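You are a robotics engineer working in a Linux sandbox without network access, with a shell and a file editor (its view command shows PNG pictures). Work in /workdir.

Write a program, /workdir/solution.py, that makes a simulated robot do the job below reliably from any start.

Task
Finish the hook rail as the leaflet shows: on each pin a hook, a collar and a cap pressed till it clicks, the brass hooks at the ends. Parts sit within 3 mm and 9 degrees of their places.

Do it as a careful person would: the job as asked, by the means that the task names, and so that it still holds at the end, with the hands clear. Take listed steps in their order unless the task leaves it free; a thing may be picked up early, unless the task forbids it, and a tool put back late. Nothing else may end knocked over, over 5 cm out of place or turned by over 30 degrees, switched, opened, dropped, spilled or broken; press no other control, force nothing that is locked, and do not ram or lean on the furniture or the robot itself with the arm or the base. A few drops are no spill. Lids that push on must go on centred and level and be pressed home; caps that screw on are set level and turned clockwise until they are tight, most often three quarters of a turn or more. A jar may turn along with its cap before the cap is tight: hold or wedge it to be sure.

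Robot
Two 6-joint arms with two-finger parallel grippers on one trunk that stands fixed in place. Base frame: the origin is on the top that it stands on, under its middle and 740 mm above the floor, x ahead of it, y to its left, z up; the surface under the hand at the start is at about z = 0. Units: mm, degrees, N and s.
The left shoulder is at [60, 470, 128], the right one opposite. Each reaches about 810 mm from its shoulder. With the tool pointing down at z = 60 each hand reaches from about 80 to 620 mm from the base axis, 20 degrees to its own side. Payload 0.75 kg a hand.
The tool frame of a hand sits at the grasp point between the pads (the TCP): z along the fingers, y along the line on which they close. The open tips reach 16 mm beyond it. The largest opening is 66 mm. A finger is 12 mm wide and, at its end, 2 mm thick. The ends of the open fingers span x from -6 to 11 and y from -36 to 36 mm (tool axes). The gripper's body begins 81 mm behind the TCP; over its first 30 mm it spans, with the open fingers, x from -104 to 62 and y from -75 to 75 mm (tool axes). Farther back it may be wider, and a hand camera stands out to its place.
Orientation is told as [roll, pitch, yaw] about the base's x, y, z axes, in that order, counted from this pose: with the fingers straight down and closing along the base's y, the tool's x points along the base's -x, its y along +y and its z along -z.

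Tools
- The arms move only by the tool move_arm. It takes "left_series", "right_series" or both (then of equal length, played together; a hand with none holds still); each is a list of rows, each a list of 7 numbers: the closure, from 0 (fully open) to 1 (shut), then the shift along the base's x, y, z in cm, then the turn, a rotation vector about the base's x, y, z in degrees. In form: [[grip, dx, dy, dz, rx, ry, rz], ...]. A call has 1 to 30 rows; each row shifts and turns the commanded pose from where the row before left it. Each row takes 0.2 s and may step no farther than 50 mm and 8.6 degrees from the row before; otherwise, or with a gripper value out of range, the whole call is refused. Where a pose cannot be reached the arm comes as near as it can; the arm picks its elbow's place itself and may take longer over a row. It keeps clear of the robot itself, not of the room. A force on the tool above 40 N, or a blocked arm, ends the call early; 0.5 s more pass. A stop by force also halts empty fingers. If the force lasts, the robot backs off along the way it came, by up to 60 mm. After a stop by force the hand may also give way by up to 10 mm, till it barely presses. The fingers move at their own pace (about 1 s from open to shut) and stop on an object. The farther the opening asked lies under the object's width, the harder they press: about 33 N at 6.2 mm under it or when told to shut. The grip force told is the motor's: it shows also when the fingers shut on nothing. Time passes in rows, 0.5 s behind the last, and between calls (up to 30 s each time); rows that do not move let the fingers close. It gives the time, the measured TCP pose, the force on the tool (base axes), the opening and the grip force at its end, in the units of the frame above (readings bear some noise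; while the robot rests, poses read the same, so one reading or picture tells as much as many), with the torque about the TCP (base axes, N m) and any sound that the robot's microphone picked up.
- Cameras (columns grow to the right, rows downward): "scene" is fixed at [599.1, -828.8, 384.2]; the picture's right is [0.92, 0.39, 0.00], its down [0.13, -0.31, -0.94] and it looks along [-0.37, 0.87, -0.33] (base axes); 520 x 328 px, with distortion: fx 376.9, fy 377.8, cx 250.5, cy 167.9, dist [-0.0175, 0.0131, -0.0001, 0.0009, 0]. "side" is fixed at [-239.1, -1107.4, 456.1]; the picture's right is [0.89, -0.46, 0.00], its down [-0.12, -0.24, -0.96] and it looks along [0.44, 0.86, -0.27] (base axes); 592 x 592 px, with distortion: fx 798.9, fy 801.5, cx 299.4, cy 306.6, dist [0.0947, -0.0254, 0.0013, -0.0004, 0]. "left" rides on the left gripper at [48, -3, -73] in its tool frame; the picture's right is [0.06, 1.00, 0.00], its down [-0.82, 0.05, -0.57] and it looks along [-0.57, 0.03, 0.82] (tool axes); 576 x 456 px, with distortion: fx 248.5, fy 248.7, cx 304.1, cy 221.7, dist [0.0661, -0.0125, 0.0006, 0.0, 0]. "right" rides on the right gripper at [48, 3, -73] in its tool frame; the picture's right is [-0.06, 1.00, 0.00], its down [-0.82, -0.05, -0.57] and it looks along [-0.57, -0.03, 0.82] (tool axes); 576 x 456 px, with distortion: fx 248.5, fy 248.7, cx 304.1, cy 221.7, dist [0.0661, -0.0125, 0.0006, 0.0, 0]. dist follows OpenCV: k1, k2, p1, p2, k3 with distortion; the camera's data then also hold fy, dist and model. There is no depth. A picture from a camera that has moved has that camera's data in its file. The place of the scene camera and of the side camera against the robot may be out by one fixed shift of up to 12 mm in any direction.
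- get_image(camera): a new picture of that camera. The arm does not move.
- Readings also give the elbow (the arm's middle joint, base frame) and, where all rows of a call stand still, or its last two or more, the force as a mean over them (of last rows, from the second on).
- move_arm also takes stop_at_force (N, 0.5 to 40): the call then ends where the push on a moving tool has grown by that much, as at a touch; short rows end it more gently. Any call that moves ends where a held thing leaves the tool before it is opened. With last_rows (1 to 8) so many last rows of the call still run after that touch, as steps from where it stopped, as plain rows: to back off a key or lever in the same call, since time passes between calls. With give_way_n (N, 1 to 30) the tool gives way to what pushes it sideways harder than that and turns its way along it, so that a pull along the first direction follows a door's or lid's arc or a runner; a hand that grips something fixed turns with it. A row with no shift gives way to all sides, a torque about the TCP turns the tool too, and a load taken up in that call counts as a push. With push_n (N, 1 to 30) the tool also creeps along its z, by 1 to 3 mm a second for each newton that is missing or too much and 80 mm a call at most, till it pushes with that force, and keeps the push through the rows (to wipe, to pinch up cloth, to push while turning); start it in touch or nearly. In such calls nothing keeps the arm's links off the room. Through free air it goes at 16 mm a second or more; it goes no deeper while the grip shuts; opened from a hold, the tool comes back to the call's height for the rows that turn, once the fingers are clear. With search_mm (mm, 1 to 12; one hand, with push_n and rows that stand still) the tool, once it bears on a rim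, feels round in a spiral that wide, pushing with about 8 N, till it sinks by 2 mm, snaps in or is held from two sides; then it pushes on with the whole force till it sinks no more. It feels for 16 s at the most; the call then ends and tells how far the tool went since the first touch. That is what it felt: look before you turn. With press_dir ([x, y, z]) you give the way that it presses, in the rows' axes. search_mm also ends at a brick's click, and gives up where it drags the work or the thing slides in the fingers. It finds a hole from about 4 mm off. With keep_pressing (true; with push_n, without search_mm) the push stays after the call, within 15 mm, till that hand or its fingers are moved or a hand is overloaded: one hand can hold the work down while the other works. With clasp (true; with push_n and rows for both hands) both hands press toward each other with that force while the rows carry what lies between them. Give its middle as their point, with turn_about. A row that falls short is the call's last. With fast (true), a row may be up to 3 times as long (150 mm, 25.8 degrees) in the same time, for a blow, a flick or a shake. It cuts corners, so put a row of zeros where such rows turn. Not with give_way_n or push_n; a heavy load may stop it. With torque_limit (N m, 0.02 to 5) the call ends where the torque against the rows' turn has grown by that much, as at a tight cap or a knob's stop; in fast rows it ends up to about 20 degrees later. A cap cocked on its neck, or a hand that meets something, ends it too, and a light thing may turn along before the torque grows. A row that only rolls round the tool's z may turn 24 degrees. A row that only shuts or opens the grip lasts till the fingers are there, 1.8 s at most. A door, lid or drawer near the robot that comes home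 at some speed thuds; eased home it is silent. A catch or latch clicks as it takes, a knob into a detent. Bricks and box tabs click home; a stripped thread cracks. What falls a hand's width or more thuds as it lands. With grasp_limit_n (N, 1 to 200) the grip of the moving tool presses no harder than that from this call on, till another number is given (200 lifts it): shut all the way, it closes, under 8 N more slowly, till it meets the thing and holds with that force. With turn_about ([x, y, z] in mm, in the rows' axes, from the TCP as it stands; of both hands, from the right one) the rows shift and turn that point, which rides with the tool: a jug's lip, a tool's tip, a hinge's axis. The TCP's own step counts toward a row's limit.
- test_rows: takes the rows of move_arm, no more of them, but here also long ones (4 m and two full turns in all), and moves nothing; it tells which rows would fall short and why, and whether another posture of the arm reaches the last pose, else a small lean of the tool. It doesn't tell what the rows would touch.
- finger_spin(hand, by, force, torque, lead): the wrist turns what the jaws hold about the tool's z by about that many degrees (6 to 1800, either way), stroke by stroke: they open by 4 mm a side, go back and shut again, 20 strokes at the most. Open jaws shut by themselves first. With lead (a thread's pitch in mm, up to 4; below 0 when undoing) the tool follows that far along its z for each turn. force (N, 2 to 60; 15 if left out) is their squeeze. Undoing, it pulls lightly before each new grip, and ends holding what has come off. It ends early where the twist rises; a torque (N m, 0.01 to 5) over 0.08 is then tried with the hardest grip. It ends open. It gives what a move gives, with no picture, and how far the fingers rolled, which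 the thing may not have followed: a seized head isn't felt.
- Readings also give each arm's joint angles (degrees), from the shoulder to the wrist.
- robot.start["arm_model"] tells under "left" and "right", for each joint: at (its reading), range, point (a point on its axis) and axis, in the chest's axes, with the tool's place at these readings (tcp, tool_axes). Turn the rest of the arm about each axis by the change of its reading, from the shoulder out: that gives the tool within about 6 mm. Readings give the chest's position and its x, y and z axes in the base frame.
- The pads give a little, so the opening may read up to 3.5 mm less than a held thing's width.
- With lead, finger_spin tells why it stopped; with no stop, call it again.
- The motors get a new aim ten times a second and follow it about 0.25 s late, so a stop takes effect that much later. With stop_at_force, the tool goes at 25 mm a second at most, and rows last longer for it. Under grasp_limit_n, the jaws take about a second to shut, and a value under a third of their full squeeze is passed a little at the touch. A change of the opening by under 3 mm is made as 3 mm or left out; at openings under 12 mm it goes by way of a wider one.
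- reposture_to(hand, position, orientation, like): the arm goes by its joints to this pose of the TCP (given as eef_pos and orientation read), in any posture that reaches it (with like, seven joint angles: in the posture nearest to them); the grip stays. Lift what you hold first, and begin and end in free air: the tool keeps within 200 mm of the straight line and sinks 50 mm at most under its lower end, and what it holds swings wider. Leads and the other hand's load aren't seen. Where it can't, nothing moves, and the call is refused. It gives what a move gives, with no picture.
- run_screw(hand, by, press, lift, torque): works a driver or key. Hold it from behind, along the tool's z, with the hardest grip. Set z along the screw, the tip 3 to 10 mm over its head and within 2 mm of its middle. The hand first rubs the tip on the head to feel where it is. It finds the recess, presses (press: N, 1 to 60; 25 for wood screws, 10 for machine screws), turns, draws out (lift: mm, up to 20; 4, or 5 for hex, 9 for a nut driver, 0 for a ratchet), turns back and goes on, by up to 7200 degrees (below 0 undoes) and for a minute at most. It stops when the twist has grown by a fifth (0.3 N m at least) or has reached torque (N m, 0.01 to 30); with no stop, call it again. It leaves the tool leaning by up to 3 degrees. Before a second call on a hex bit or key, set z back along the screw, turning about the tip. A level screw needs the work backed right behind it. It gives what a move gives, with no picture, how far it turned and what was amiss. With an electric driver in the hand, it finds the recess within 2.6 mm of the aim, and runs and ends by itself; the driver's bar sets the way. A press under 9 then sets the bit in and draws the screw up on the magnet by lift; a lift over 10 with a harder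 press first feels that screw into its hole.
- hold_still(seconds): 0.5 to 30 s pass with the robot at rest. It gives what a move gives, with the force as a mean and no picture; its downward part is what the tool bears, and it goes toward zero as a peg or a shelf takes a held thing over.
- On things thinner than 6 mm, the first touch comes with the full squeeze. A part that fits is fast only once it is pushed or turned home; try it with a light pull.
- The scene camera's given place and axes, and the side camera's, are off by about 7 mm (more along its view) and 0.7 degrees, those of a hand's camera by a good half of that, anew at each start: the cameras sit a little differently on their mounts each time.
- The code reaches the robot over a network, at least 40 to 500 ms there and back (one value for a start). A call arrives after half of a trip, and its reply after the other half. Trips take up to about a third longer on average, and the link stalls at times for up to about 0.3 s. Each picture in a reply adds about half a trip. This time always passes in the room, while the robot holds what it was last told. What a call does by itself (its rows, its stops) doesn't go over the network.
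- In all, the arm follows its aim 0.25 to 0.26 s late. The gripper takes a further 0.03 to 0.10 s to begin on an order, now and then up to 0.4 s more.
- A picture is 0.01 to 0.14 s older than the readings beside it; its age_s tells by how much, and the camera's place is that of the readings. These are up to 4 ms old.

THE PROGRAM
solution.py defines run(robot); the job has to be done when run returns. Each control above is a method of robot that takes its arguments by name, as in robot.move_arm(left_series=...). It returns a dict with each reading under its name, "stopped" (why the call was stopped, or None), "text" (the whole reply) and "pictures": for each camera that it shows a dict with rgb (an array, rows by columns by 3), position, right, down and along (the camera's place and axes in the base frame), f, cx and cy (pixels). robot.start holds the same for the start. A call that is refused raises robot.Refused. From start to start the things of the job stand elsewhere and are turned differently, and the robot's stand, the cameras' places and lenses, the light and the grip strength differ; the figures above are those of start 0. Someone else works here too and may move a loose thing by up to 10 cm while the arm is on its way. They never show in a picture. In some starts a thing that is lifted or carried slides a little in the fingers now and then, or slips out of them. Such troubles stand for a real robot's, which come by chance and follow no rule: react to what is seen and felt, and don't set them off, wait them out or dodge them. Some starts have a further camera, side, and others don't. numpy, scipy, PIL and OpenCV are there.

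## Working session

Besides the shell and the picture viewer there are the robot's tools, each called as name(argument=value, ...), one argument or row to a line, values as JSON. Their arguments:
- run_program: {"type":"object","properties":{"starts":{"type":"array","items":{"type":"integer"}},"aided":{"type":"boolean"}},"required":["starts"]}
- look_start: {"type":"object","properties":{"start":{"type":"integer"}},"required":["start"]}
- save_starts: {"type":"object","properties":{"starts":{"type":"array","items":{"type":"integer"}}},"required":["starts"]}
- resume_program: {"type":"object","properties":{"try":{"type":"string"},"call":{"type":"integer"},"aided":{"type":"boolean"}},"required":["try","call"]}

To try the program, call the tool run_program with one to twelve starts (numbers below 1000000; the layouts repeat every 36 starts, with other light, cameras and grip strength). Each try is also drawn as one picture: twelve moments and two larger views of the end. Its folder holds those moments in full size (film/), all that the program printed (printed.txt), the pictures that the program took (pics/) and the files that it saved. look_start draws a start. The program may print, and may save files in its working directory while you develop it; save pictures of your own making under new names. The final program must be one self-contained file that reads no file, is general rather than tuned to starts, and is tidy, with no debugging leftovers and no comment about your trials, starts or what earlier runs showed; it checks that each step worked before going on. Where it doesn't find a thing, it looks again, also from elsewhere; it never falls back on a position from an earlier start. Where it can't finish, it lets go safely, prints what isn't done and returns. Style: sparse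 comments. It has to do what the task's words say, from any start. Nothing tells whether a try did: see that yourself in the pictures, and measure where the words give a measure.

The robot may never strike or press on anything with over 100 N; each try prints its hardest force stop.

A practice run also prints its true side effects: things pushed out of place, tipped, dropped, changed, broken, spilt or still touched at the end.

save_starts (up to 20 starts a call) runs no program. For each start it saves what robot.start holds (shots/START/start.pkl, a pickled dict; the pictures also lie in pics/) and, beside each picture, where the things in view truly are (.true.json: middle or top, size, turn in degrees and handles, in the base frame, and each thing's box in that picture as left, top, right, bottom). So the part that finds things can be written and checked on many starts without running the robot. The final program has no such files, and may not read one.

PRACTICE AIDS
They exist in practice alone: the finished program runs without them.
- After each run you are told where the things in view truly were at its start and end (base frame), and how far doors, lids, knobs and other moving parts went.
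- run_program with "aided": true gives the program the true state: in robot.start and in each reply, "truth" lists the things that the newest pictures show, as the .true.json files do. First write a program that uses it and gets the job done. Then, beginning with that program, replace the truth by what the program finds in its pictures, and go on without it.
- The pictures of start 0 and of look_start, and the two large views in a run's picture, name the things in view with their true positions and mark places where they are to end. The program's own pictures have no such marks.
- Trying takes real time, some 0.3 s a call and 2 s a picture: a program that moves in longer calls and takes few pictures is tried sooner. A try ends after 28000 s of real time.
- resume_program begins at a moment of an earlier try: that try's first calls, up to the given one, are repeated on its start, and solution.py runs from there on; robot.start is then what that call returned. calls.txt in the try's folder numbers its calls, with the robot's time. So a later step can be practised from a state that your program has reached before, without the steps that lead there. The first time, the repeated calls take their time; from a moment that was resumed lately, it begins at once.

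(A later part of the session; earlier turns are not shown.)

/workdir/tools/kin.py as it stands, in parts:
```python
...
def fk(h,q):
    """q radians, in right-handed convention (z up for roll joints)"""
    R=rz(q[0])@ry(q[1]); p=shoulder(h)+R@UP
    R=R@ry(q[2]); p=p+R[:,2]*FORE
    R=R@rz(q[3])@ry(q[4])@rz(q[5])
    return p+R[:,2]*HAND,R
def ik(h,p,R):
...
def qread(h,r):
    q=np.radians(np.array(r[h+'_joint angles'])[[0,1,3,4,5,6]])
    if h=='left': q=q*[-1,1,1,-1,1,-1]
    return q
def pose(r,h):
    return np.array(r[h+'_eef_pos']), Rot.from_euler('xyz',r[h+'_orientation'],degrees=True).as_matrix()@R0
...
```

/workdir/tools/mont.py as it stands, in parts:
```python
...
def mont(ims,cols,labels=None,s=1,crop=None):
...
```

run_program(
  starts=[0],
)

```text
start 0: the program ran to its end; ended at 99 s after 119 calls; force stops 0; side effects: none; picture: runs/005_start0/film.png
truly, at the start (base frame, mm): tall brass hook middle [309.0, 360.0, 47.0], turned -90.0 degrees; metal collar middle [509.0, -216.0, 23.0], turned 174.0 degrees; short steel hook middle [421.0, 445.0, 38.0], turned -147.0 degrees; metal collar middle [509.0, -302.0, 23.0], turned -18.0 degrees; short steel hook middle [385.0, 345.0, 38.0], turned 57.0 degrees; metal collar middle [429.0, -406.0, 23.0], turned -114.0 degrees; short steel hook middle [424.0, 284.0, 38.0], turned 150.0 degrees; metal collar middle [390.0, -244.0, 23.0], turned -166.0 degrees; tall brass hook middle [309.0, 290.0, 47.0], turned -90.0 degrees; metal collar middle [410.0, -340.0, 23.0], turned -90.0 degrees; cream dome cap middle [308.0, -174.0, 26.0], turned 98.0 degrees; cream dome cap middle [331.0, -280.0, 26.0], turned -81.0 degrees; cream dome cap middle [361.0, -398.0, 26.0], turned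 -16.0 degrees; cream dome cap middle [275.0, -259.0, 26.0], turned 14.0 degrees; cream dome cap middle [290.0, -397.0, 26.0], turned 171.0 degrees; pinned red rail middle [365.0, 10.0, 36.0], turned -90.0 degrees
truly, at the end (base frame, mm): tall brass hook middle [309.0, 360.0, 47.0], turned -90.0 degrees; metal collar middle [509.0, -216.0, 23.0], turned 174.0 degrees; short steel hook middle [421.0, 445.0, 38.0], turned -147.0 degrees; metal collar middle [509.0, -302.0, 23.0], turned -18.0 degrees; short steel hook middle [385.0, 345.0, 38.0], turned 57.0 degrees; metal collar middle [429.0, -406.0, 23.0], turned -114.0 degrees; short steel hook middle [424.0, 284.0, 38.0], turned 150.0 degrees; metal collar middle [390.0, -244.0, 23.0], turned -166.0 degrees; tall brass hook middle [309.0, 290.0, 47.0], turned -90.0 degrees; metal collar middle [410.0, -340.0, 23.0], turned -90.0 degrees; cream dome cap middle [308.0, -174.0, 26.0], turned 98.0 degrees; cream dome cap middle [331.0, -280.0, 26.0], turned -81.0 degrees; cream dome cap middle [361.0, -398.0, 26.0], turned -16.0 degrees; cream dome cap middle [275.0, -259.0, 26.0], turned 14.0 degrees; cream dome cap middle [290.0, -397.0, 26.0], turned 171.0 degrees; pinned red rail middle [365.0, 10.0, 36.0], turned -90.0 degrees
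every row is in reach
left hand would fall short: row 1 (row 1: the arm is stretched; short by 344.0 mm and 0.0 degrees; no clear posture reaches the last pose from here)
{'stopped': None, 'text': 'every row is in reach', 'every row is in reach': '', 'pictures': {}}
```

```bash
cd /workdir; cat > /tmp/fr.py <<'E'
import sys,pickle; sys.path.insert(0,'tools')
from kin import *
np.set_printoptions(precision=2,suppress=True,linewidth=170)
log=pickle.load(open(sys.argv[1]+'/log.pkl','rb'))
u=np.array([318,-330,0.]); u/=np.linalg.norm(u); t=np.array([-u[1],u[0],0]); B=np.array([u,t,[0,0,1]])
for tag,h,c,r in log:
    if c is None: continue
    F=np.array(r.get(h+'_mean force',r[h+'_contact_force'])); T=np.array(r[h+'_wrist_torque'])
    f=lambda v,n=1:' '.join('%.*f'%(n,x) for x in v)
    print(tag[:1],f(B@(pose(r,h)[0]-[378,140,120])),'|',f(np.degrees(qread(h,r))[:5]),'|',f(B@F))
E
python3 /tmp/fr.py runs/005_start0
```

```text
z 24.5 -67.1 110.6 | -54.0 29.3 47.3 -0.0 104.3 | 6.5 -0.9 4.0
z 24.5 -67.1 110.6 | -54.0 29.3 47.3 -0.0 104.3 | 6.0 -0.8 3.4
z 24.5 -67.1 110.5 | -54.0 29.3 47.4 -0.0 104.3 | 5.5 -0.8 3.1
z 24.4 -67.0 110.4 | -54.0 29.3 47.4 -0.0 104.2 | 5.3 -0.9 3.4
m 1.1 -1.9 52.8 | -46.3 21.4 71.1 -0.0 89.1 | 14.6 -0.0 3.0
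m -2.2 -2.3 2.6 | -46.3 21.0 81.4 -0.2 77.6 | 7.6 -0.3 3.4
z -2.4 -2.2 2.4 | -46.3 21.0 81.5 -0.2 77.5 | 7.6 -0.3 3.2
z -2.5 -2.2 2.2 | -46.3 21.0 81.5 -0.2 77.5 | 6.6 -0.8 2.9
z -2.6 -2.2 2.1 | -46.3 21.0 81.5 -0.2 77.5 | 6.3 -0.1 2.9
z -2.6 -2.2 1.6 | -46.3 21.0 81.6 -0.2 77.5 | 5.9 -0.3 2.3
z -2.7 -2.2 1.5 | -46.3 21.0 81.6 -0.2 77.5 | 5.5 0.1 2.2
z -2.8 -2.2 1.4 | -46.3 21.0 81.6 -0.2 77.5 | 4.8 -0.3 2.1
z -2.9 -2.1 1.3 | -46.3 21.0 81.6 -0.2 77.5 | 4.4 -0.4 1.7
z -3.0 -2.1 1.2 | -46.2 21.0 81.7 -0.2 77.5 | 4.2 -0.6 1.9
z -3.0 -2.1 1.1 | -46.2 21.0 81.7 -0.2 77.5 | 4.0 -0.2 1.8
z -2.9 -2.0 1.1 | -46.2 21.0 81.7 -0.2 77.5 | 3.6 -0.3 1.4
h -3.0 -2.0 1.0 | -46.2 21.0 81.7 -0.2 77.4 | 3.1 -0.3 1.4
h -3.1 -2.0 0.9 | -46.2 21.0 81.8 -0.2 77.4 | 3.0 -0.3 0.8
h -3.2 -1.9 0.8 | -46.2 21.0 81.8 -0.2 77.4 | 2.6 -0.1 0.8
h -3.2 -1.9 0.8 | -46.2 21.0 81.8 -0.2 77.4 | 2.2 -0.2 0.7
h -3.3 -1.8 0.7 | -46.2 21.0 81.8 -0.2 77.4 | 1.9 -0.3 0.4
h -3.3 -1.8 0.7 | -46.2 21.0 81.8 -0.2 77.4 | 1.7 -0.1 0.5
h -3.4 -1.8 0.7 | -46.2 21.0 81.8 -0.2 77.4 | 1.5 -0.1 0.5
h -3.4 -1.8 0.7 | -46.2 21.0 81.8 -0.2 77.4 | 1.3 -0.3 0.3
z -3.4 -1.8 0.7 | -46.2 21.0 81.8 -0.2 77.4 | -0.9 -0.5 -0.5
z -3.1 -1.6 0.7 | -46.2 21.0 81.8 -0.2 77.3 | 0.1 0.1 0.8
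z -2.6 -1.5 0.8 | -46.2 21.0 81.8 -0.2 77.1 | 0.4 -0.4 1.0
z -2.0 -1.5 0.7 | -46.2 21.0 81.9 -0.2 76.9 | 5.5 0.5 3.1
z -2.2 -1.7 -0.5 | -46.2 21.0 82.1 -0.2 76.7 | 5.8 0.2 3.2
z -2.3 -1.7 -0.7 | -46.2 21.0 82.1 -0.2 76.7 | 6.0 -0.7 2.7
z -2.0 -1.5 -1.9 | -46.1 21.0 82.3 -0.2 76.4 | 5.0 -1.1 2.6
z -2.3 -1.2 -2.5 | -46.1 21.0 82.4 -0.2 76.3 | 5.1 0.1 3.5
z -1.9 -1.0 -2.7 | -46.1 21.0 82.4 -0.2 76.1 | 1.8 -0.7 3.2
z -1.7 -1.0 -3.9 | -46.1 21.0 82.7 -0.2 75.8 | 4.2 -0.1 4.0
z -1.4 -1.0 -4.1 | -46.1 21.0 82.7 -0.2 75.7 | 2.0 -1.1 3.8
z -1.4 -1.0 -4.4 | -46.1 21.0 82.7 -0.2 75.7 | 0.7 -0.6 3.8
z -1.2 -0.7 -4.6 | -46.1 21.0 82.8 -0.2 75.4 | 2.0 -0.5 3.3
z -0.6 -1.1 -5.4 | -46.1 21.0 82.9 -0.2 75.2 | 3.3 -0.5 4.6
z -0.5 -1.0 -5.8 | -46.1 21.1 82.9 -0.2 75.1 | 2.5 -0.0 4.4
z -1.3 -0.7 -7.0 | -46.1 21.1 83.2 -0.2 74.9 | 3.5 -0.4 4.1
z -1.0 -0.7 -7.4 | -46.1 21.1 83.2 -0.2 74.8 | 2.6 0.4 4.3
z -0.8 -0.7 -8.9 | -46.1 21.2 83.3 -0.2 74.6 | 2.8 -0.4 3.8
z -0.8 -0.7 -9.4 | -46.1 21.2 83.4 -0.2 74.6 | 2.1 -0.8 3.2
z -0.8 -0.8 -10.7 | -46.1 21.3 83.5 -0.2 74.3 | 2.8 -1.4 4.9
r -0.9 -0.7 -11.0 | -46.0 21.3 83.6 -0.2 74.3 | 2.0 -0.4 4.1
r -1.1 -0.6 -12.2 | -46.0 21.5 83.6 -0.2 74.3 | -1.5 -0.2 2.6
r -1.3 -0.4 -13.5 | -46.0 21.6 83.6 -0.2 74.3 | -5.3 1.5 0.0
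r -1.2 -0.5 -15.6 | -46.0 21.9 83.6 -0.2 74.3 | -8.8 0.5 -1.8
r -1.1 -0.5 -15.6 | -46.0 21.9 83.6 -0.2 74.3 | -8.7 -0.7 -1.3
r -0.4 -0.6 -16.0 | -46.0 22.1 83.4 -0.2 74.3 | -11.9 -0.4 -2.8
r 0.2 -0.6 -15.6 | -46.0 22.2 83.2 -0.2 74.4 | -12.0 0.1 -2.9
r 0.5 -0.5 -16.1 | -46.0 22.3 83.1 -0.2 74.5 | -12.3 -0.7 -2.8
r 1.2 -0.5 -16.3 | -46.0 22.4 82.9 -0.2 74.5 | -13.2 -0.3 -2.4
r 1.8 -0.4 -16.3 | -46.0 22.6 82.7 -0.2 74.6 | -11.5 0.4 -2.1
r 2.4 -0.4 -16.6 | -46.0 22.7 82.6 -0.2 74.6 | -12.9 -1.2 -1.3
r 3.3 -0.2 -15.8 | -46.0 22.7 82.3 -0.2 74.8 | -12.8 -1.3 -1.9
r 3.8 -0.1 -16.2 | -46.0 22.9 82.2 -0.2 74.8 | -13.5 0.9 -1.9
r 5.2 -0.5 -16.0 | -46.0 23.1 81.7 -0.2 75.0 | -12.6 -0.9 -1.3
r 5.9 -0.4 -16.2 | -46.0 23.3 81.5 -0.2 75.0 | -12.8 0.3 -3.0
r 6.0 -0.2 -15.9 | -46.0 23.3 81.5 -0.2 75.0 | -11.9 -0.3 -1.7
r 7.0 -0.4 -16.5 | -46.0 23.5 81.1 -0.2 75.1 | -12.4 -0.5 -3.1
r 7.7 -0.4 -16.4 | -46.0 23.7 80.9 -0.2 75.2 | -12.8 -0.4 -2.6
r 8.4 -0.3 -16.8 | -46.0 23.8 80.8 -0.2 75.3 | -12.7 0.9 -2.8
r 9.1 -0.2 -16.8 | -46.0 24.0 80.5 -0.2 75.3 | -12.3 0.1 -3.3
R 9.4 -0.2 -16.6 | -46.0 24.0 80.5 -0.2 75.3 | -8.8 -0.3 -1.6
R 9.4 -0.2 -16.6 | -46.0 24.0 80.4 -0.2 75.3 | -3.1 -0.3 -0.8
R 9.4 -0.2 -16.7 | -46.0 24.0 80.4 -0.2 75.3 | 1.3 -0.3 0.8
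R 9.4 -0.2 -16.8 | -46.0 24.0 80.4 -0.2 75.3 | 1.8 -0.2 2.7
R 8.8 -0.3 -18.0 | -46.0 24.0 80.6 -0.2 75.3 | 7.0 0.3 2.8
R 8.3 -0.2 -18.5 | -46.0 24.0 80.8 -0.2 75.3 | 8.6 0.0 2.3
R 8.1 -0.3 -18.6 | -46.0 24.0 80.8 -0.2 75.3 | 7.5 0.1 3.2
R 6.9 -0.2 -20.2 | -46.0 24.0 81.1 -0.2 75.1 | 9.2 -0.1 2.4
R 6.6 -0.2 -20.6 | -46.0 24.0 81.2 -0.2 75.1 | 9.7 0.6 2.0
R 5.4 -0.3 -22.2 | -46.0 24.0 81.5 -0.2 75.0 | 10.8 -0.8 1.5
R 4.2 -0.3 -23.2 | -46.0 24.0 81.8 -0.3 74.9 | 11.0 0.3 1.4
R 4.0 -0.4 -23.3 | -46.0 24.0 81.8 -0.3 74.9 | 10.0 0.1 1.7
R 2.5 -0.3 -25.4 | -46.0 23.9 82.3 -0.3 74.7 | 11.3 0.1 0.7
R 2.3 -0.3 -25.5 | -46.0 23.9 82.3 -0.3 74.7 | 12.5 0.3 0.4
R 1.8 -0.5 -26.3 | -46.0 23.9 82.5 -0.3 74.7 | 13.3 -0.7 1.2
R 1.1 -0.3 -26.7 | -46.0 23.9 82.7 -0.3 74.7 | 13.4 -0.5 1.3
R 0.2 -0.3 -27.4 | -46.0 23.8 82.9 -0.3 74.6 | 14.9 -0.3 0.7
R -0.3 -0.3 -27.9 | -46.0 23.7 83.2 -0.3 74.4 | 14.2 -0.6 0.5
R -0.8 -0.2 -27.2 | -46.0 23.5 83.3 -0.3 74.4 | 14.4 -0.7 0.2
R -1.8 -0.3 -27.9 | -46.0 23.4 83.6 -0.3 74.3 | 14.8 -0.6 0.8
R -2.3 -0.3 -27.5 | -46.0 23.3 83.8 -0.3 74.2 | 14.3 0.7 0.6
R -3.8 -0.1 -27.0 | -46.0 23.0 84.1 -0.3 74.1 | 13.2 0.6 0.8
R -4.4 -0.1 -26.9 | -46.0 22.9 84.3 -0.3 74.1 | 13.4 0.1 0.0
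R -4.9 -0.0 -27.6 | -46.0 22.8 84.5 -0.3 73.9 | 13.0 -0.3 0.5
t -5.2 -0.0 -27.4 | -46.0 22.7 84.6 -0.3 73.8 | 13.7 -0.9 0.9
t -5.3 -0.0 -27.4 | -46.0 22.7 84.7 -0.3 73.8 | 13.2 -0.3 0.0
t -5.4 0.0 -27.3 | -46.0 22.7 84.7 -0.3 73.8 | 7.4 -0.0 -1.8
t -5.4 0.1 -27.2 | -46.0 22.6 84.7 -0.3 73.8 | 12.2 0.2 0.1
t -5.8 0.7 -27.1 | -45.8 22.6 84.7 -0.3 73.8 | 10.3 -0.6 -0.5
t -6.0 0.9 -27.0 | -45.8 22.6 84.8 -0.3 73.8 | 9.8 0.0 -0.6
t -6.0 0.9 -26.9 | -45.8 22.6 84.8 -0.3 73.8 | 10.1 -0.0 -1.1
t -5.9 1.9 -26.9 | -45.7 22.5 84.8 -0.3 73.8 | 10.1 -0.2 -0.6
t -6.0 2.1 -26.9 | -45.7 22.5 84.8 -0.3 73.8 | 10.2 -1.2 -0.4
t -6.1 2.1 -26.8 | -45.7 22.5 84.9 -0.3 73.8 | 10.3 -0.6 0.0
t -5.9 3.2 -26.6 | -45.6 22.5 84.9 -0.3 73.8 | 4.9 0.2 -1.1
t -6.0 3.3 -26.5 | -45.5 22.5 84.9 -0.3 73.8 | 5.7 -1.0 -1.8
t -6.2 4.2 -26.4 | -45.4 22.4 84.9 -0.3 73.8 | 5.3 -1.2 -2.0
t -6.2 4.2 -26.2 | -45.4 22.4 84.9 -0.3 73.8 | 6.1 -0.9 -1.5
T -6.3 4.3 -26.1 | -45.4 22.4 84.9 -0.3 73.8 | 5.5 -0.2 -1.4
T -6.3 4.3 -26.0 | -45.4 22.4 84.9 -0.3 73.8 | 6.2 -1.1 -1.4
T -6.2 4.3 -25.9 | -45.4 22.4 84.9 -0.3 73.8 | 6.2 -0.3 -1.7
T -6.1 4.3 -26.0 | -45.4 22.3 84.9 -0.3 73.8 | 4.1 0.1 -2.3
T -6.0 4.3 -25.8 | -45.4 22.3 84.9 -0.3 73.7 | 3.2 0.1 -1.4
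T -6.0 4.3 -25.7 | -45.4 22.3 84.9 -0.3 73.7 | 5.2 -0.3 -2.3
T -6.0 4.3 -25.6 | -45.4 22.3 84.9 -0.3 73.7 | 4.8 0.4 -0.8
T -5.9 3.4 -25.4 | -45.5 22.3 84.9 -0.3 73.7 | 5.6 0.9 -0.4
T -5.9 3.4 -25.3 | -45.5 22.3 84.9 -0.3 73.7 | 5.4 0.1 -0.9
T -6.1 2.8 -25.0 | -45.6 22.2 84.9 -0.3 73.7 | 4.8 -0.1 -1.9
T -6.0 2.7 -24.9 | -45.6 22.2 84.9 -0.3 73.7 | 5.2 0.8 -1.5
T -6.3 1.9 -25.0 | -45.7 22.2 84.9 -0.3 73.7 | 4.4 0.4 -1.9
T -6.3 1.7 -24.9 | -45.7 22.2 84.9 -0.3 73.7 | 4.9 0.7 -1.6
T -6.3 1.7 -24.7 | -45.8 22.2 84.9 -0.3 73.7 | 5.2 1.5 -1.2
```

```bash
cd /workdir; cat > tools/cam.py <<'E'
import numpy as np, cv2, pickle
from kin import *
class Cam:
    def __init__(s,pic,p=None,R=None):
        s.rgb=pic['rgb']; s.f=np.array([pic['f'],pic.get('fy',pic['f'])]); s.c=np.array([pic['cx'],pic['cy']]); s.d=np.array(pic['dist'],float)
        M=np.array([pic['right'],pic['down'],pic['along']]).T
        u,_,vt=np.linalg.svd(M); s.R=u@vt if R is None else R; s.p=np.array(pic['position'],float) if p is None else p
    def pix(s,X):
        x=X[...,:2]/np.maximum(X[...,2:],1e-3); r2=np.minimum((x**2).sum(-1,keepdims=True),4); k1,k2,p1,p2,k3=s.d
        a,b=x[...,:1],x[...,1:]
        y=x*(1+r2*(k1+r2*(k2+r2*k3)))+np.concatenate([2*p1*a*b+p2*(r2+2*a*a),p1*(r2+2*b*b)+2*p2*a*b],-1)
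        return y*s.f+s.c
    def proj(s,P,p=None,R=None):
        return s.pix((np.asarray(P,float)-(s.p if p is None else p))@(s.R if R is None else R))
    def ray(s,uv):
        K=np.array([[s.f[0],0,s.c[0]],[0,s.f[1],s.c[1]],[0,0,1]])
        uv=np.asarray(uv,float)
        x=cv2.undistortPointsIter(uv.reshape(-1,1,2),K,s.d,None,None,(3,20,1e-6)).reshape(-1,2)
        return np.c_[x,np.ones(len(x))].reshape(uv.shape[:-1]+(3,))
    def onz(s,uv,z):
        d=s.ray(uv)@s.R.T
        return s.p+d*((z-s.p[2])/d[...,2])[...,None]
def shots(run):
    log=pickle.load(open(run+'/log.pkl','rb')); out=[]; last=None; prev={}
    for tag,h,c,r in log:
        if tag=='pic': out.append(dict(h=h,pic=r['pictures'][h],r=last,truth=r.get('truth'),prev=prev.get(h)))
        else:
            if last is not None and h: prev[h]=last
            last=r
    return out
E
python3 - <<'E'
import sys; sys.path.insert(0,'tools')
from cam import *; from mont import *
S=shots('runs/004_start13'); ims=[]
for s in [S[k] for k in (0,1,4,5,6,15,16,21,24)]:
    c=Cam(s['pic']); im=c.rgb[...,::-1].copy()
    for y in -40+np.array([-160,-80,0,80,160]):
        for P in ([377,y,55],[353,y,35]):
            u=c.proj(P); cv2.circle(im,tuple(u.astype(int)),2,(255,255,0),-1)
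    ims.append(im)
cv2.imwrite('/tmp/a.png',mont(ims,3))
E
```

```text
(no output)
```

View /tmp/a.png

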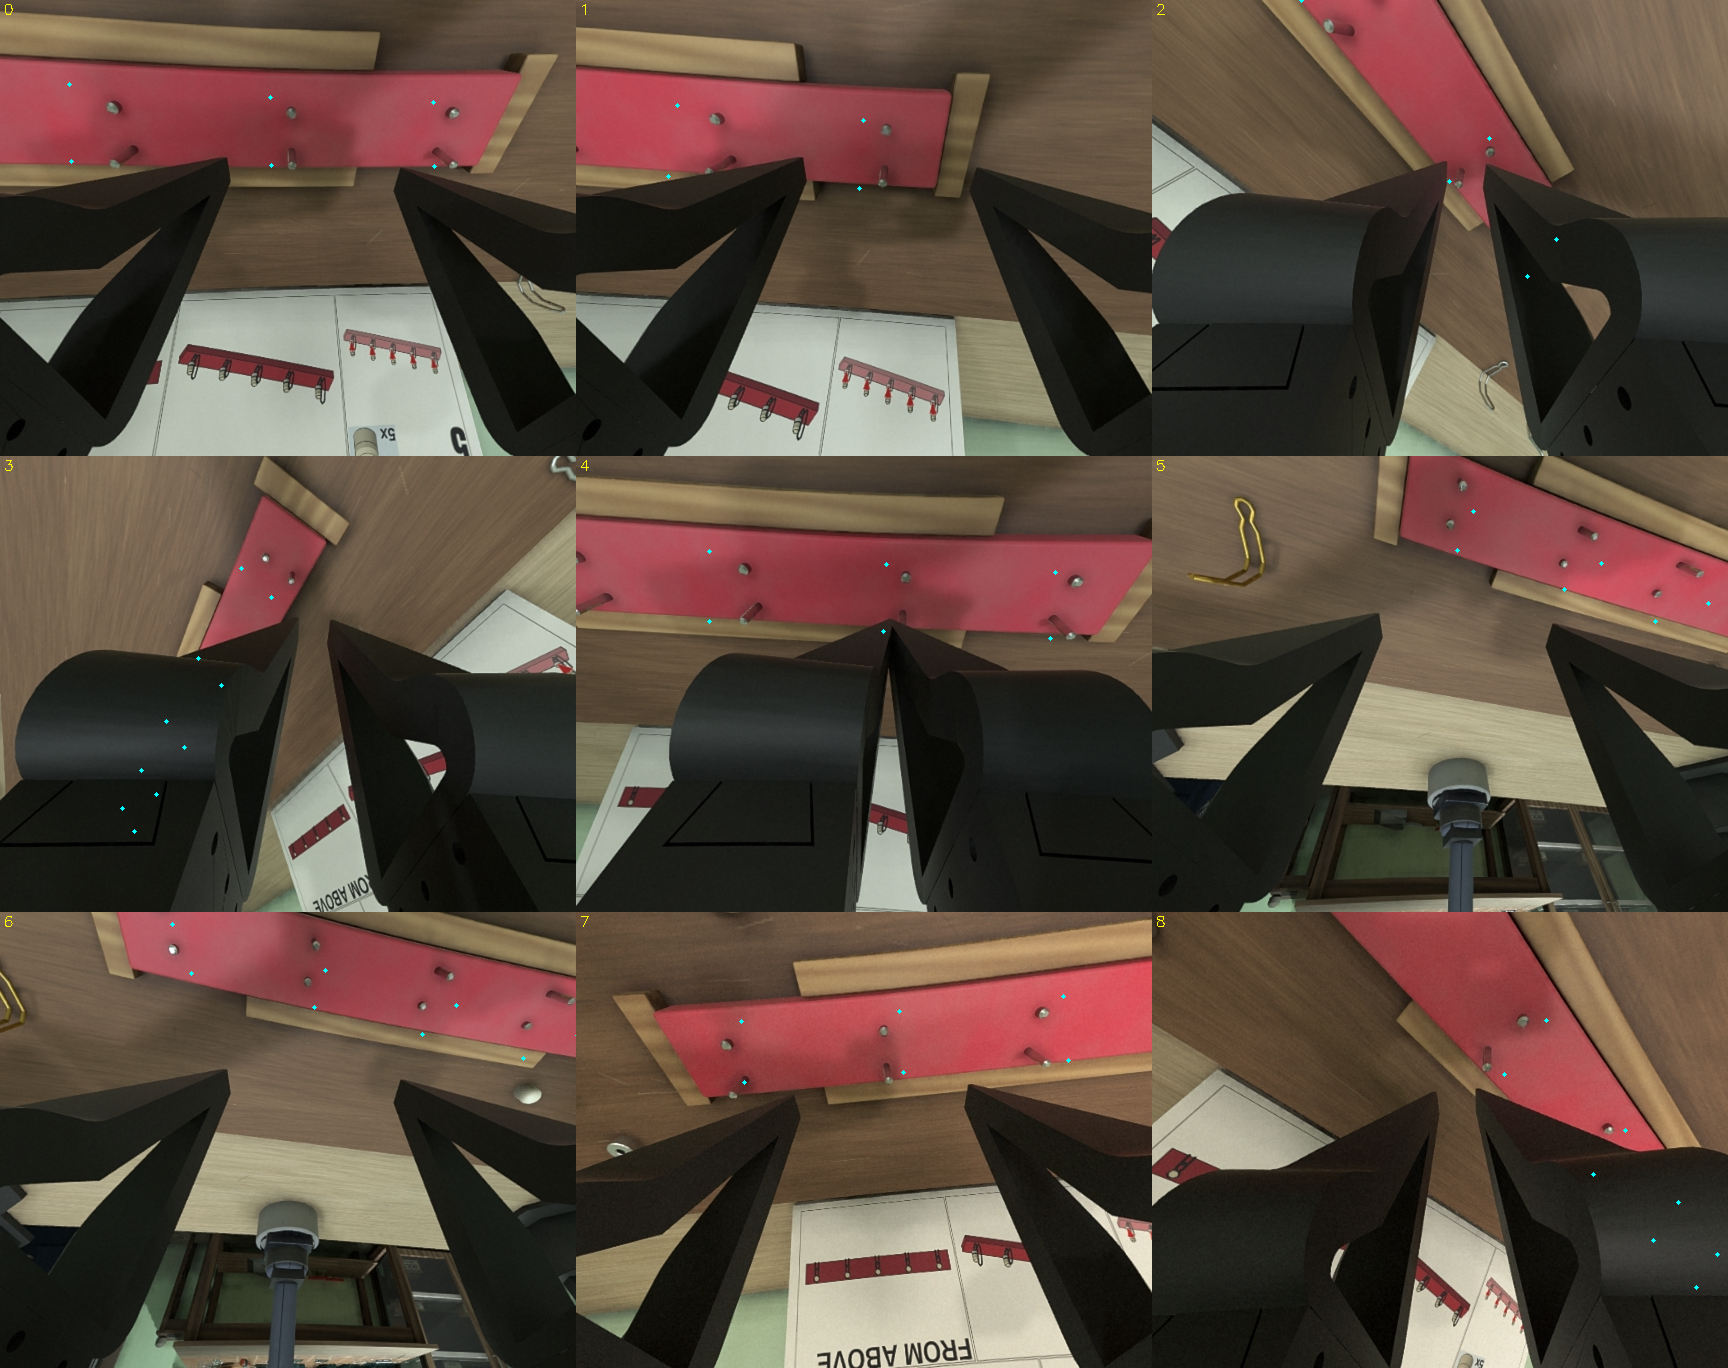

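```bash
cd /workdir; python3 - <<'E'
import sys; sys.path.insert(0,'tools')
from cam import *; from mont import *
S=shots('runs/004_start13'); S0=shots('runs/004_start1'); ims=[]
def c(im,x,y,w=60): 
    im=cv2.copyMakeBorder(im,100,100,100,100,0)
    return cv2.resize(im[y+100-w//2:y+100+w//2,x+100-w//2:x+100+w//2],(300,300),interpolation=cv2.INTER_CUBIC)
for s,pts in ((S[0],[(120,135,80),(291,135,80),(447,137,80),(510,80,60)]),(S[15],[(305,50,80),(425,90,80)]),(S[21],[(310,140,80),(480,125,80)])):
    im=s['pic']['rgb'][...,::-1].copy()
    f=im.astype(np.float32); lin=(f/255)**2.2
    red=(f[...,2]-f[...,1])/(f[...,2]+f[...,1]+10)
    g=cv2.cvtColor(np.clip(red*500,0,255).astype(np.uint8),cv2.COLOR_GRAY2BGR)
    for p in pts: ims+= [c(im,*p),c(g,*p)]
cv2.imwrite('/tmp/a.png',mont(ims,4))
E
```

```text
(no output)
```

View /tmp/a.png

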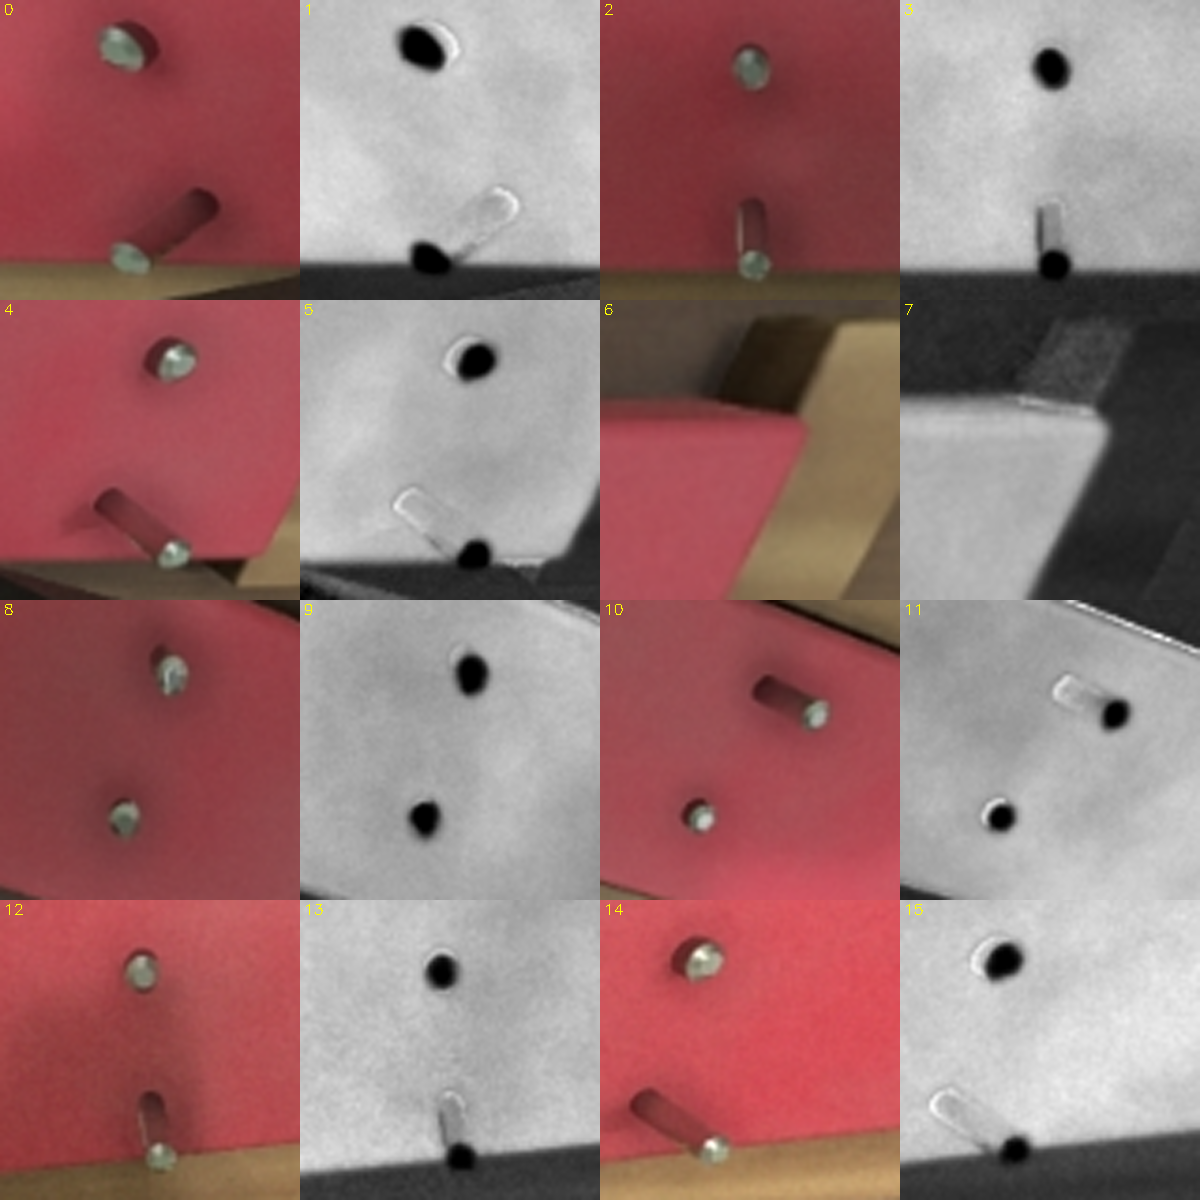

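```bash
cd /workdir; cat > tools/railba.py <<'E'
import sys; sys.path.insert(0,'tools')
from cam import *; from mont import *
from scipy.optimize import least_squares
from scipy import ndimage as ndi
def blobs(rgb):
    f=cv2.GaussianBlur(rgb.astype(np.float32),(0,0),0.6)
    R,G,B=f[...,0],f[...,1],f[...,2]
    red=(R-G)/(R+G+20); mask=((red>0.2)&(R>40)).astype(np.uint8)
    near=cv2.dilate(cv2.morphologyEx(mask,cv2.MORPH_OPEN,np.ones((9,9))),np.ones((17,17)))>0
    s=(R-B)/(R+B+20); k=cv2.getStructuringElement(cv2.MORPH_ELLIPSE,(19,19))
    bg=cv2.morphologyEx(s,cv2.MORPH_CLOSE,k); d=bg-s
    lab,n=ndi.label((d>0.12)&near&(G>35)); out=[]
    for i,sl in enumerate(ndi.find_objects(lab)):
        if max(sl[0].stop-sl[0].start,sl[1].stop-sl[1].start)>22: continue
        y0,y1,x0,x1=sl[0].start-3,sl[0].stop+3,sl[1].start-3,sl[1].stop+3
        if y0<0 or x0<0 or y1>456 or x1>576: continue
        m=lab[y0:y1,x0:x1]==i+1
        if m.sum()<6: continue
        ss=s[y0:y1,x0:x1]; lo=np.percentile(ss[m],15); hi=np.percentile(ss[~ndi.binary_dilation(m,iterations=2)],30)
        if hi-lo<0.12: continue
        w=np.clip((lo+0.7*(hi-lo)-ss)/(0.45*(hi-lo)),0,1)*ndi.binary_dilation(m,iterations=1)
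        yy,xx=np.mgrid[y0:y1,x0:x1]
        out.append(((w*xx).sum()/w.sum(),(w*yy).sum()/w.sum(),w.sum()))
    return np.array(out).reshape(-1,3),red
def model(g,c):
    sp,xp,zp,xs,zs=g[:5]
    return np.array([[c[0]+x,c[1]+k*sp,z] for x,z in((xp,zp),(xs,zs)) for k in range(-2,3)])
def cpose(c,x): return c.p+x[:3],Rot.from_rotvec(x[3:6]).as_matrix()@c.R
def pnp(c,P,U,x0=np.zeros(6),sp=15,sr=0.06):
    f=lambda x:np.r_[(c.proj(P,*cpose(c,x))-U).ravel(),x[:3]/sp,x[3:]/sr]
    return least_squares(f,x0,method='lm').x
def assoc(c,B,M):
    best=None; u=c.proj(M)
    for b in B:
        for j in range(len(M)):
            if np.linalg.norm(b[:2]-u[j])>60: continue
            x=pnp(c,M[j:j+1],b[None,:2])
            for tol in (16,8,4):
                D=np.linalg.norm(c.proj(M,*cpose(c,x))[:,None]-B[None,:,:2],axis=2); i=np.where(D.min(1)<tol)[0]; k=D.argmin(1)[i]
                if len(i)==0: break
                x=pnp(c,M[i],B[k,:2],x)
            sc=len(i)-0.1*np.sum((x[:3]/15)**2)
            if best is None or sc>best[0]: best=(sc,x,i,k)
    return best
def edges(c,p,R,red,g,ctr,rng):
    hw,hl,zt=g[5:8]; out=[]
    for side,(n,t,ext,off) in enumerate((([1,0],[0,1],hl,hw),([-1,0],[0,1],hl,hw),([0,1],[1,0],hw,hl),([0,-1],[1,0],hw,hl))):
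        n=np.r_[n,0.];t=np.r_[t,0.]
        a=np.arange(-ext+4,ext-3,4.); P=np.r_[ctr[:2],zt]+n*off+a[:,None]*t
        if (p-P[0])@n>-3: continue
        u=c.proj(P,p,R); tt=c.proj(P+t,p,R)-u; nn=np.c_[-tt[:,1],tt[:,0]]; nn/=np.linalg.norm(nn,axis=1)[:,None]
        nn*=np.sign(((c.proj(P+n,p,R)-u)*nn).sum(1))[:,None]
        s=np.arange(-rng-3,rng+3.01,0.25); X=u[:,None]+nn[:,None]*s[None,:,None]
        ok=(X.min(1)>1).all(1)&(X.max(1)<[574,454]).all(1)&(((P-p)@R)[:,2]>20)
        for i in np.where(ok)[0]:
            pr=ndi.map_coordinates(red,[X[i,:,1],X[i,:,0]],order=1); hi=pr[:6].mean(); lo=pr[-6:].mean()
            lum=ndi.map_coordinates(c.rgb[...,0].astype(float),[X[i,:,1],X[i,:,0]],order=1)
            if hi<0.22 or lo>hi-0.12 or lum.min()<45: continue
            e=s[0]+0.25*np.clip((pr-lo)/(hi-lo),0,1).sum()-0.125
            out.append((side,a[i],*(u[i]+nn[i]*e),*nn[i]))
    return np.array(out).reshape(-1,6)
def epts(E,g,ctr):
    hw,hl,zt=g[5:8]; s=E[:,0].astype(int)
    N=np.array([[hw,0],[-hw,0],[0,hl],[0,-hl]])[s]; T=np.array([[0,1],[0,1],[1,0],[1,0]])[s]
    return np.c_[ctr[:2]+N+T*E[:,1:2],np.full(len(s),zt)]
if __name__=='__main__':
    g=np.array([80.,13,54,-11,34,23,189.5,30])
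    D=[]
    for run in sys.argv[1:]:
        S=shots(run); ctr=np.array([t for t in S[0]['truth'] if 'rail' in t['name']][0]['centre'])
        for n,s in enumerate(S):
            c=Cam(s['pic']); B,red=blobs(c.rgb)
            a=assoc(c,B,model(g,ctr)) if len(B) else None
            if a is None or len(a[2])<4: continue
            D.append(dict(run=run,n=n,c=c,x=a[1],i=a[2],U=B[a[3]],red=red,ctr=ctr,s=s))
    print(len(D))
    for it,rng in enumerate((8,4,2,2)):
        for d in D: d['E']=edges(d['c'],*cpose(d['c'],d['x']),d['red'],g,d['ctr'],rng)
        def res(d,x,g):
            c=d['c']; p,R=cpose(c,x); E=d['E']
            r1=(c.proj(model(g,d['ctr'])[d['i']],p,R)-d['U'][:,:2]).ravel()
            r2=((c.proj(epts(E,g,d['ctr']),p,R)-E[:,2:4])*E[:,4:6]).sum(1)
            return np.r_[r1,r2*0.4,x[:3]/30,x[3:]/0.2]
        def inner(g):
            out=[]
            for d in D:
                d['x']=least_squares(lambda x:res(d,x,g),d['x'],loss='soft_l1',f_scale=0.3).x
                r=res(d,d['x'],g); out.append(np.sign(r)*np.sqrt(2*0.09*(np.sqrt(1+r*r/0.09)-1)))
            return np.concatenate(out)
        free=[0,1,2,3,4,5]
        for k in range(2):
            r0=inner(g); J=[]
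            for j in free:
                g2=g.copy(); g2[j]+=0.1; J.append((inner(g2)-r0)/0.1)
            g[free]-=np.linalg.lstsq(np.array(J).T,r0,rcond=None)[0]
        inner(g); print(g.round(2),np.sqrt(np.mean(np.concatenate([res(d,d['x'],g)[:2*len(d['i'])] for d in D])**2)))
    pickle.dump([dict(run=d['run'],n=d['n'],h=d['s']['h'],r=d['s']['r'],prev=d['s']['prev'],pic={k:v for k,v in d['s']['pic'].items() if k!='rgb'},pose=cpose(d['c'],d['x']),i=d['i'],U=d['U'],E=d['E'],ctr=d['ctr']) for d in D]+[g],open('/tmp/ba.pkl','wb'))
    for d in D[:40]:
        print(d['run'][-2:],d['n'],len(d['i']),len(d['E']),d['x'][:3].round(1),np.degrees(d['x'][3:]).round(1),np.abs(res(d,d['x'],g)[:2*len(d['i'])]).max().round(2))
E
time python3 tools/railba.py runs/004_start0 runs/004_start1 runs/004_start13
```

```text
65
[ 80.4   12.92  50.37  -8.4   34.76  23.32 189.5   30.  ] 0.9758252285806688
[ 80.36  13.27  49.93  -6.94  35.28  23.37 189.5   30.  ] 0.2380805196179449
[ 80.35  13.35  49.96  -6.82  35.33  23.38 189.5   30.  ] 0.23273221281010967
[ 80.35  13.32  50.    -6.83  35.34  23.37 189.5   30.  ] 0.23469697999778602
t0 1 4 52 [ 2.5  5.  -6.5] [-0.6  0.9  1. ] 1.27
t0 2 4 58 [ 1.5  4.  -5.6] [-0.5  1.3  1.1] 0.55
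t0 3 4 42 [ 3.8  2.3 -6.7] [-0.2  1.   0.9] 0.31
t0 7 6 145 [ 3.8  5.3 -6. ] [-0.6  1.6  0.9] 0.21
t0 8 5 70 [ 3.2  3.7 -6.3] [-0.6  1.4  1.2] 0.36
t0 9 4 97 [ 1.8  5.4 -6.1] [-0.5  1.3  0.8] 0.16
t0 10 6 130 [ 5.4  3.9 -6.8] [-0.4  1.4  0.5] 0.57
t0 13 4 0 [7.  4.8 5.5] [-0.5 -4.4  0.7] 0.16
t0 14 4 75 [ 0.4 -2.2 -8.1] [-0.4  1.5  0.8] 0.53
t0 15 4 92 [ 0.8 -3.3 -7.5] [-0.4  1.5  0.9] 0.21
t0 16 5 70 [-0.2 -3.2 -7.7] [-0.5  1.3  0.9] 0.49
t0 17 4 77 [ 1.  -2.5 -8.3] [-0.2  1.6  0.9] 0.32
t0 18 4 94 [ 2.1 -1.9 -9.3] [-0.5  1.6  0.9] 0.17
t0 19 4 49 [-0.5 -2.4 -8.6] [-0.6  1.   0.8] 0.34
t0 21 4 69 [-3.7 -2.8 -3. ] [-2.5 -0.4  5. ] 0.71
t0 23 4 55 [-3.9 -1.1 -3.8] [-2.5 -0.1  4.9] 0.23
t0 27 4 64 [-2.7 -3.3 -2.4] [-2.4  0.1  4.9] 0.33
t0 29 5 39 [-1.9 -4.2 -1.9] [-1.9 -0.2  5.1] 0.45
t0 34 5 75 [ 8.9 -0.8 -4. ] [-1.3  0.9  5. ] 0.46
t0 35 4 64 [ 7.2  1.7 -2.4] [-1.9  0.7  5.2] 0.79
t0 36 5 68 [ 9.1 -0.1 -3.5] [-1.5  0.9  5.2] 0.61
t0 37 6 92 [ 8.3  1.  -1.9] [-2.3  0.3  4.9] 0.31
t0 38 5 62 [ 9.1  0.3 -3. ] [-1.7  0.8  5.2] 0.48
t0 39 4 129 [ 7.9  0.3 -0.7] [-2.4  0.3  5.1] 0.41
t1 0 4 72 [-1.  -1.9 -3.2] [-0.8 -1.5  4.1] 0.27
t1 1 4 53 [-1.  -2.5 -3.1] [-0.3 -1.   4.3] 0.38
t1 2 4 53 [ 1. -2. -2.] [ 0.  -0.4  4.4] 0.38
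t1 3 5 44 [-2.7 -2.6 -2.4] [-0.5 -0.4  4.3] 0.29
t1 7 6 144 [ 1.  -2.4 -2.8] [ 0.1 -0.5  4.3] 0.42
t1 8 5 64 [ 0.  -2.1 -2.4] [-0.3 -0.2  4.3] 0.52
t1 9 5 92 [ 1.2 -1.4 -2.4] [-0.1 -0.1  4.3] 0.33
t1 10 6 129 [ 0.1 -1.9 -3.1] [-0.2  0.2  4.3] 0.42
t1 13 6 93 [ 1.1 -2.4 -2. ] [-0.1  0.3  4.3] 0.21
t1 14 4 83 [-1.3  1.5 -2.7] [0.6 0.8 4.3] 0.2
t1 15 5 96 [-1.3  1.3 -2.4] [0.6 1.1 4.2] 0.2
t1 16 5 71 [-0.3  1.4 -3.4] [0.7 1.1 4.1] 0.24
t1 17 5 77 [ 0.1  1.6 -2.8] [-0.   1.6  4. ] 2.32
t1 18 4 95 [-1.2  1.1 -2.8] [0.  0.6 4.3] 0.17
t1 19 4 42 [-0.6  1.8 -3.9] [0.2 0.8 4.2] 0.25
t1 29 5 87 [ 4.1  4.4 -4.9] [ 1.  -1.1  1.3] 0.39
real	1m8.521s
user	1m8.608s
sys	0m0.705s
```

```bash
cd /workdir; cat > tools/errfit.py <<'E'
import sys; sys.path.insert(0,'tools')
from railba import *
np.set_printoptions(precision=2,suppress=True,linewidth=170)
D=pickle.load(open('/tmp/ba.pkl','rb')); g=D.pop(); g[[2,4,7]]+=4
groups={}
for d in D:
    d['c']=Cam(dict(d['pic'],rgb=None)); d['pose']=(d['pose'][0]+[0,0,4],d['pose'][1])
    d['q']=ik(d['h'],*pose(d['r'],d['h'])); 
    if d['q'] is None: d['q']=qread(d['h'],d['r'])
    d['dir']=np.sign((d['q']-qread(d['h'],d['prev'])+np.pi)%(2*np.pi)-np.pi)
    groups.setdefault((d['run'],d['h']),[]).append(d)
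def pred(d,x):
    p0,R0_=fk(d['h'],d['q']); p1,R1=fk(d['h'],d['q']+x[:6]+x[12:18]*d['dir']); M=R1@R0_.T; c=d['c']
    R=M@c.R; p=p1+M@(c.p-p0)+R1@x[6:9]
    return p,R@Rot.from_rotvec(x[9:12]).as_matrix()
def res(d,p,R):
    c=d['c']; E=d['E']
    r1=(c.proj(model(g,d['ctr'])[d['i']],p,R)-d['U'][:,:2]).ravel()
    r2=((c.proj(epts(E,g,d['ctr']),p,R)-E[:,2:4])*E[:,4:6]).sum(1)
    return np.r_[r1,r2*0.3]
for bl in (1e-4,0.5):
  for key,G in groups.items():
    G=[d for d in G if len(d['E'])>20]
    sig=np.r_[np.radians([1,1,1,2,2,4]),[4,4,4],np.radians([.4]*3),np.radians([bl]*6)]
    f=lambda x:np.concatenate([res(d,*pred(d,x*sig)) for d in G]+[x*0.5])
    x=least_squares(f,np.zeros(18),loss='soft_l1',f_scale=0.7).x*sig
    # error at the pin in view
    E=[]
    for d in G:
        p,R=pred(d,x); P=model(g,d['ctr'])[d['i']].mean(0)
        E.append(np.r_[R@(d['pose'][1].T@(P-d['pose'][0]))+p-P,Rot.from_matrix(R@d['pose'][1].T).as_rotvec(degrees=True)])
    E=np.array(E)
    print(key[0][-3:],key[1],len(G),'dq',np.degrees(x[:6]),'m',x[6:9],np.degrees(x[9:12]),'bl',np.degrees(x[12:]));print('      rms',np.sqrt((E**2).mean(0)))
E
python3 tools/errfit.py
```

```text
rt0 left 13 dq [ 0.39 -0.02 -0.03 -1.05  0.32 -0.46] m [-2.11  4.28  3.26] [ 0.06 -0.04 -0.01] bl [ 0. -0. -0. -0. -0.  0.]
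      rms [0.16 0.12 0.24 0.12 0.44 0.09]
rt0 right 10 dq [ 0.21  0.72 -1.12 -1.58  1.91 -4.59] m [ 3.96  2.07 -2.05] [ 0.09  0.01 -0.06] bl [ 0. -0.  0.  0. -0.  0.]
      rms [0.18 0.3  0.78 0.21 0.66 0.07]
rt1 left 15 dq [-0.1  -0.03 -0.06 -0.04  0.12 -4.39] m [-0.5   1.8  -0.78] [-0.58 -0.48 -0.28] bl [ 0.  0. -0.  0. -0. -0.]
      rms [0.14 0.12 0.39 0.14 0.39 0.08]
rt1 right 7 dq [ 0.42 -0.09  0.18 -0.22 -1.64 -1.13] m [-4.8  -1.73 -0.88] [0.04 0.08 0.06] bl [-0.  0.  0.  0. -0. -0.]
      rms [0.27 0.14 0.27 0.16 0.58 0.05]
t13 left 11 dq [ 0.44 -0.71  0.54 -2.38 -1.24  2.38] m [-3.52 -1.9  -1.88] [-0.03 -0.34 -0.24] bl [ 0.  0.  0. -0.  0. -0.]
      rms [0.23 0.25 0.46 0.39 0.23 0.07]
t13 right 7 dq [ 0.9  -0.83  1.02 -0.28 -2.09  2.16] m [ 1.13 -0.64  1.11] [ 0.23 -0.06 -0.03] bl [ 0. -0.  0. -0.  0.  0.]
      rms [0.12 0.26 0.41 0.19 0.63 0.07]
rt0 left 13 dq [ 0.46 -0.02 -0.02 -1.17  0.32 -0.37] m [-2.03  4.17  3.36] [ 0.04 -0.01 -0.01] bl [ 0.01 -0.02 -0.01 -0.01 -0.01  0.01]
      rms [0.14 0.11 0.2  0.12 0.36 0.1 ]
rt0 right 10 dq [ 0.19  0.81 -1.12 -1.56  1.88 -4.57] m [ 3.91  2.13 -2.65] [ 0.1  -0.02 -0.1 ] bl [ 0.01 -0.03  0.    0.03 -0.01  0.01]
      rms [0.14 0.24 0.68 0.19 0.63 0.07]
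rt1 left 15 dq [-0.08 -0.05 -0.07 -0.07  0.13 -4.34] m [-0.46  1.75 -0.62] [-0.6  -0.45 -0.3 ] bl [ 0.    0.   -0.    0.   -0.01 -0.01]
      rms [0.13 0.12 0.39 0.13 0.38 0.08]
rt1 right 7 dq [ 0.55  0.05  0.2  -0.48 -1.68 -0.99] m [-4.73 -1.64 -2.54] [-0.03  0.04  0.03] bl [-0.01 -0.11 -0.27  0.05 -0.28 -0.03]
      rms [0.16 0.12 0.21 0.12 0.7  0.04]
t13 left 11 dq [ 0.36 -0.68  0.6  -2.26 -1.33  2.33] m [-3.32 -1.99 -2.64] [-0.07 -0.33 -0.25] bl [ 0.02  0.03  0.03 -0.01  0.03  0.01]
      rms [0.15 0.28 0.46 0.44 0.26 0.06]
t13 right 7 dq [ 0.86 -0.88  0.83 -0.24 -1.83  2.14] m [ 1.65 -0.65  2.59] [ 0.05 -0.05 -0.02] bl [ 0.02  0.03  0.02 -0.06 -0.    0.02]
      rms [0.12 0.14 0.4  0.21 0.46 0.09]
```

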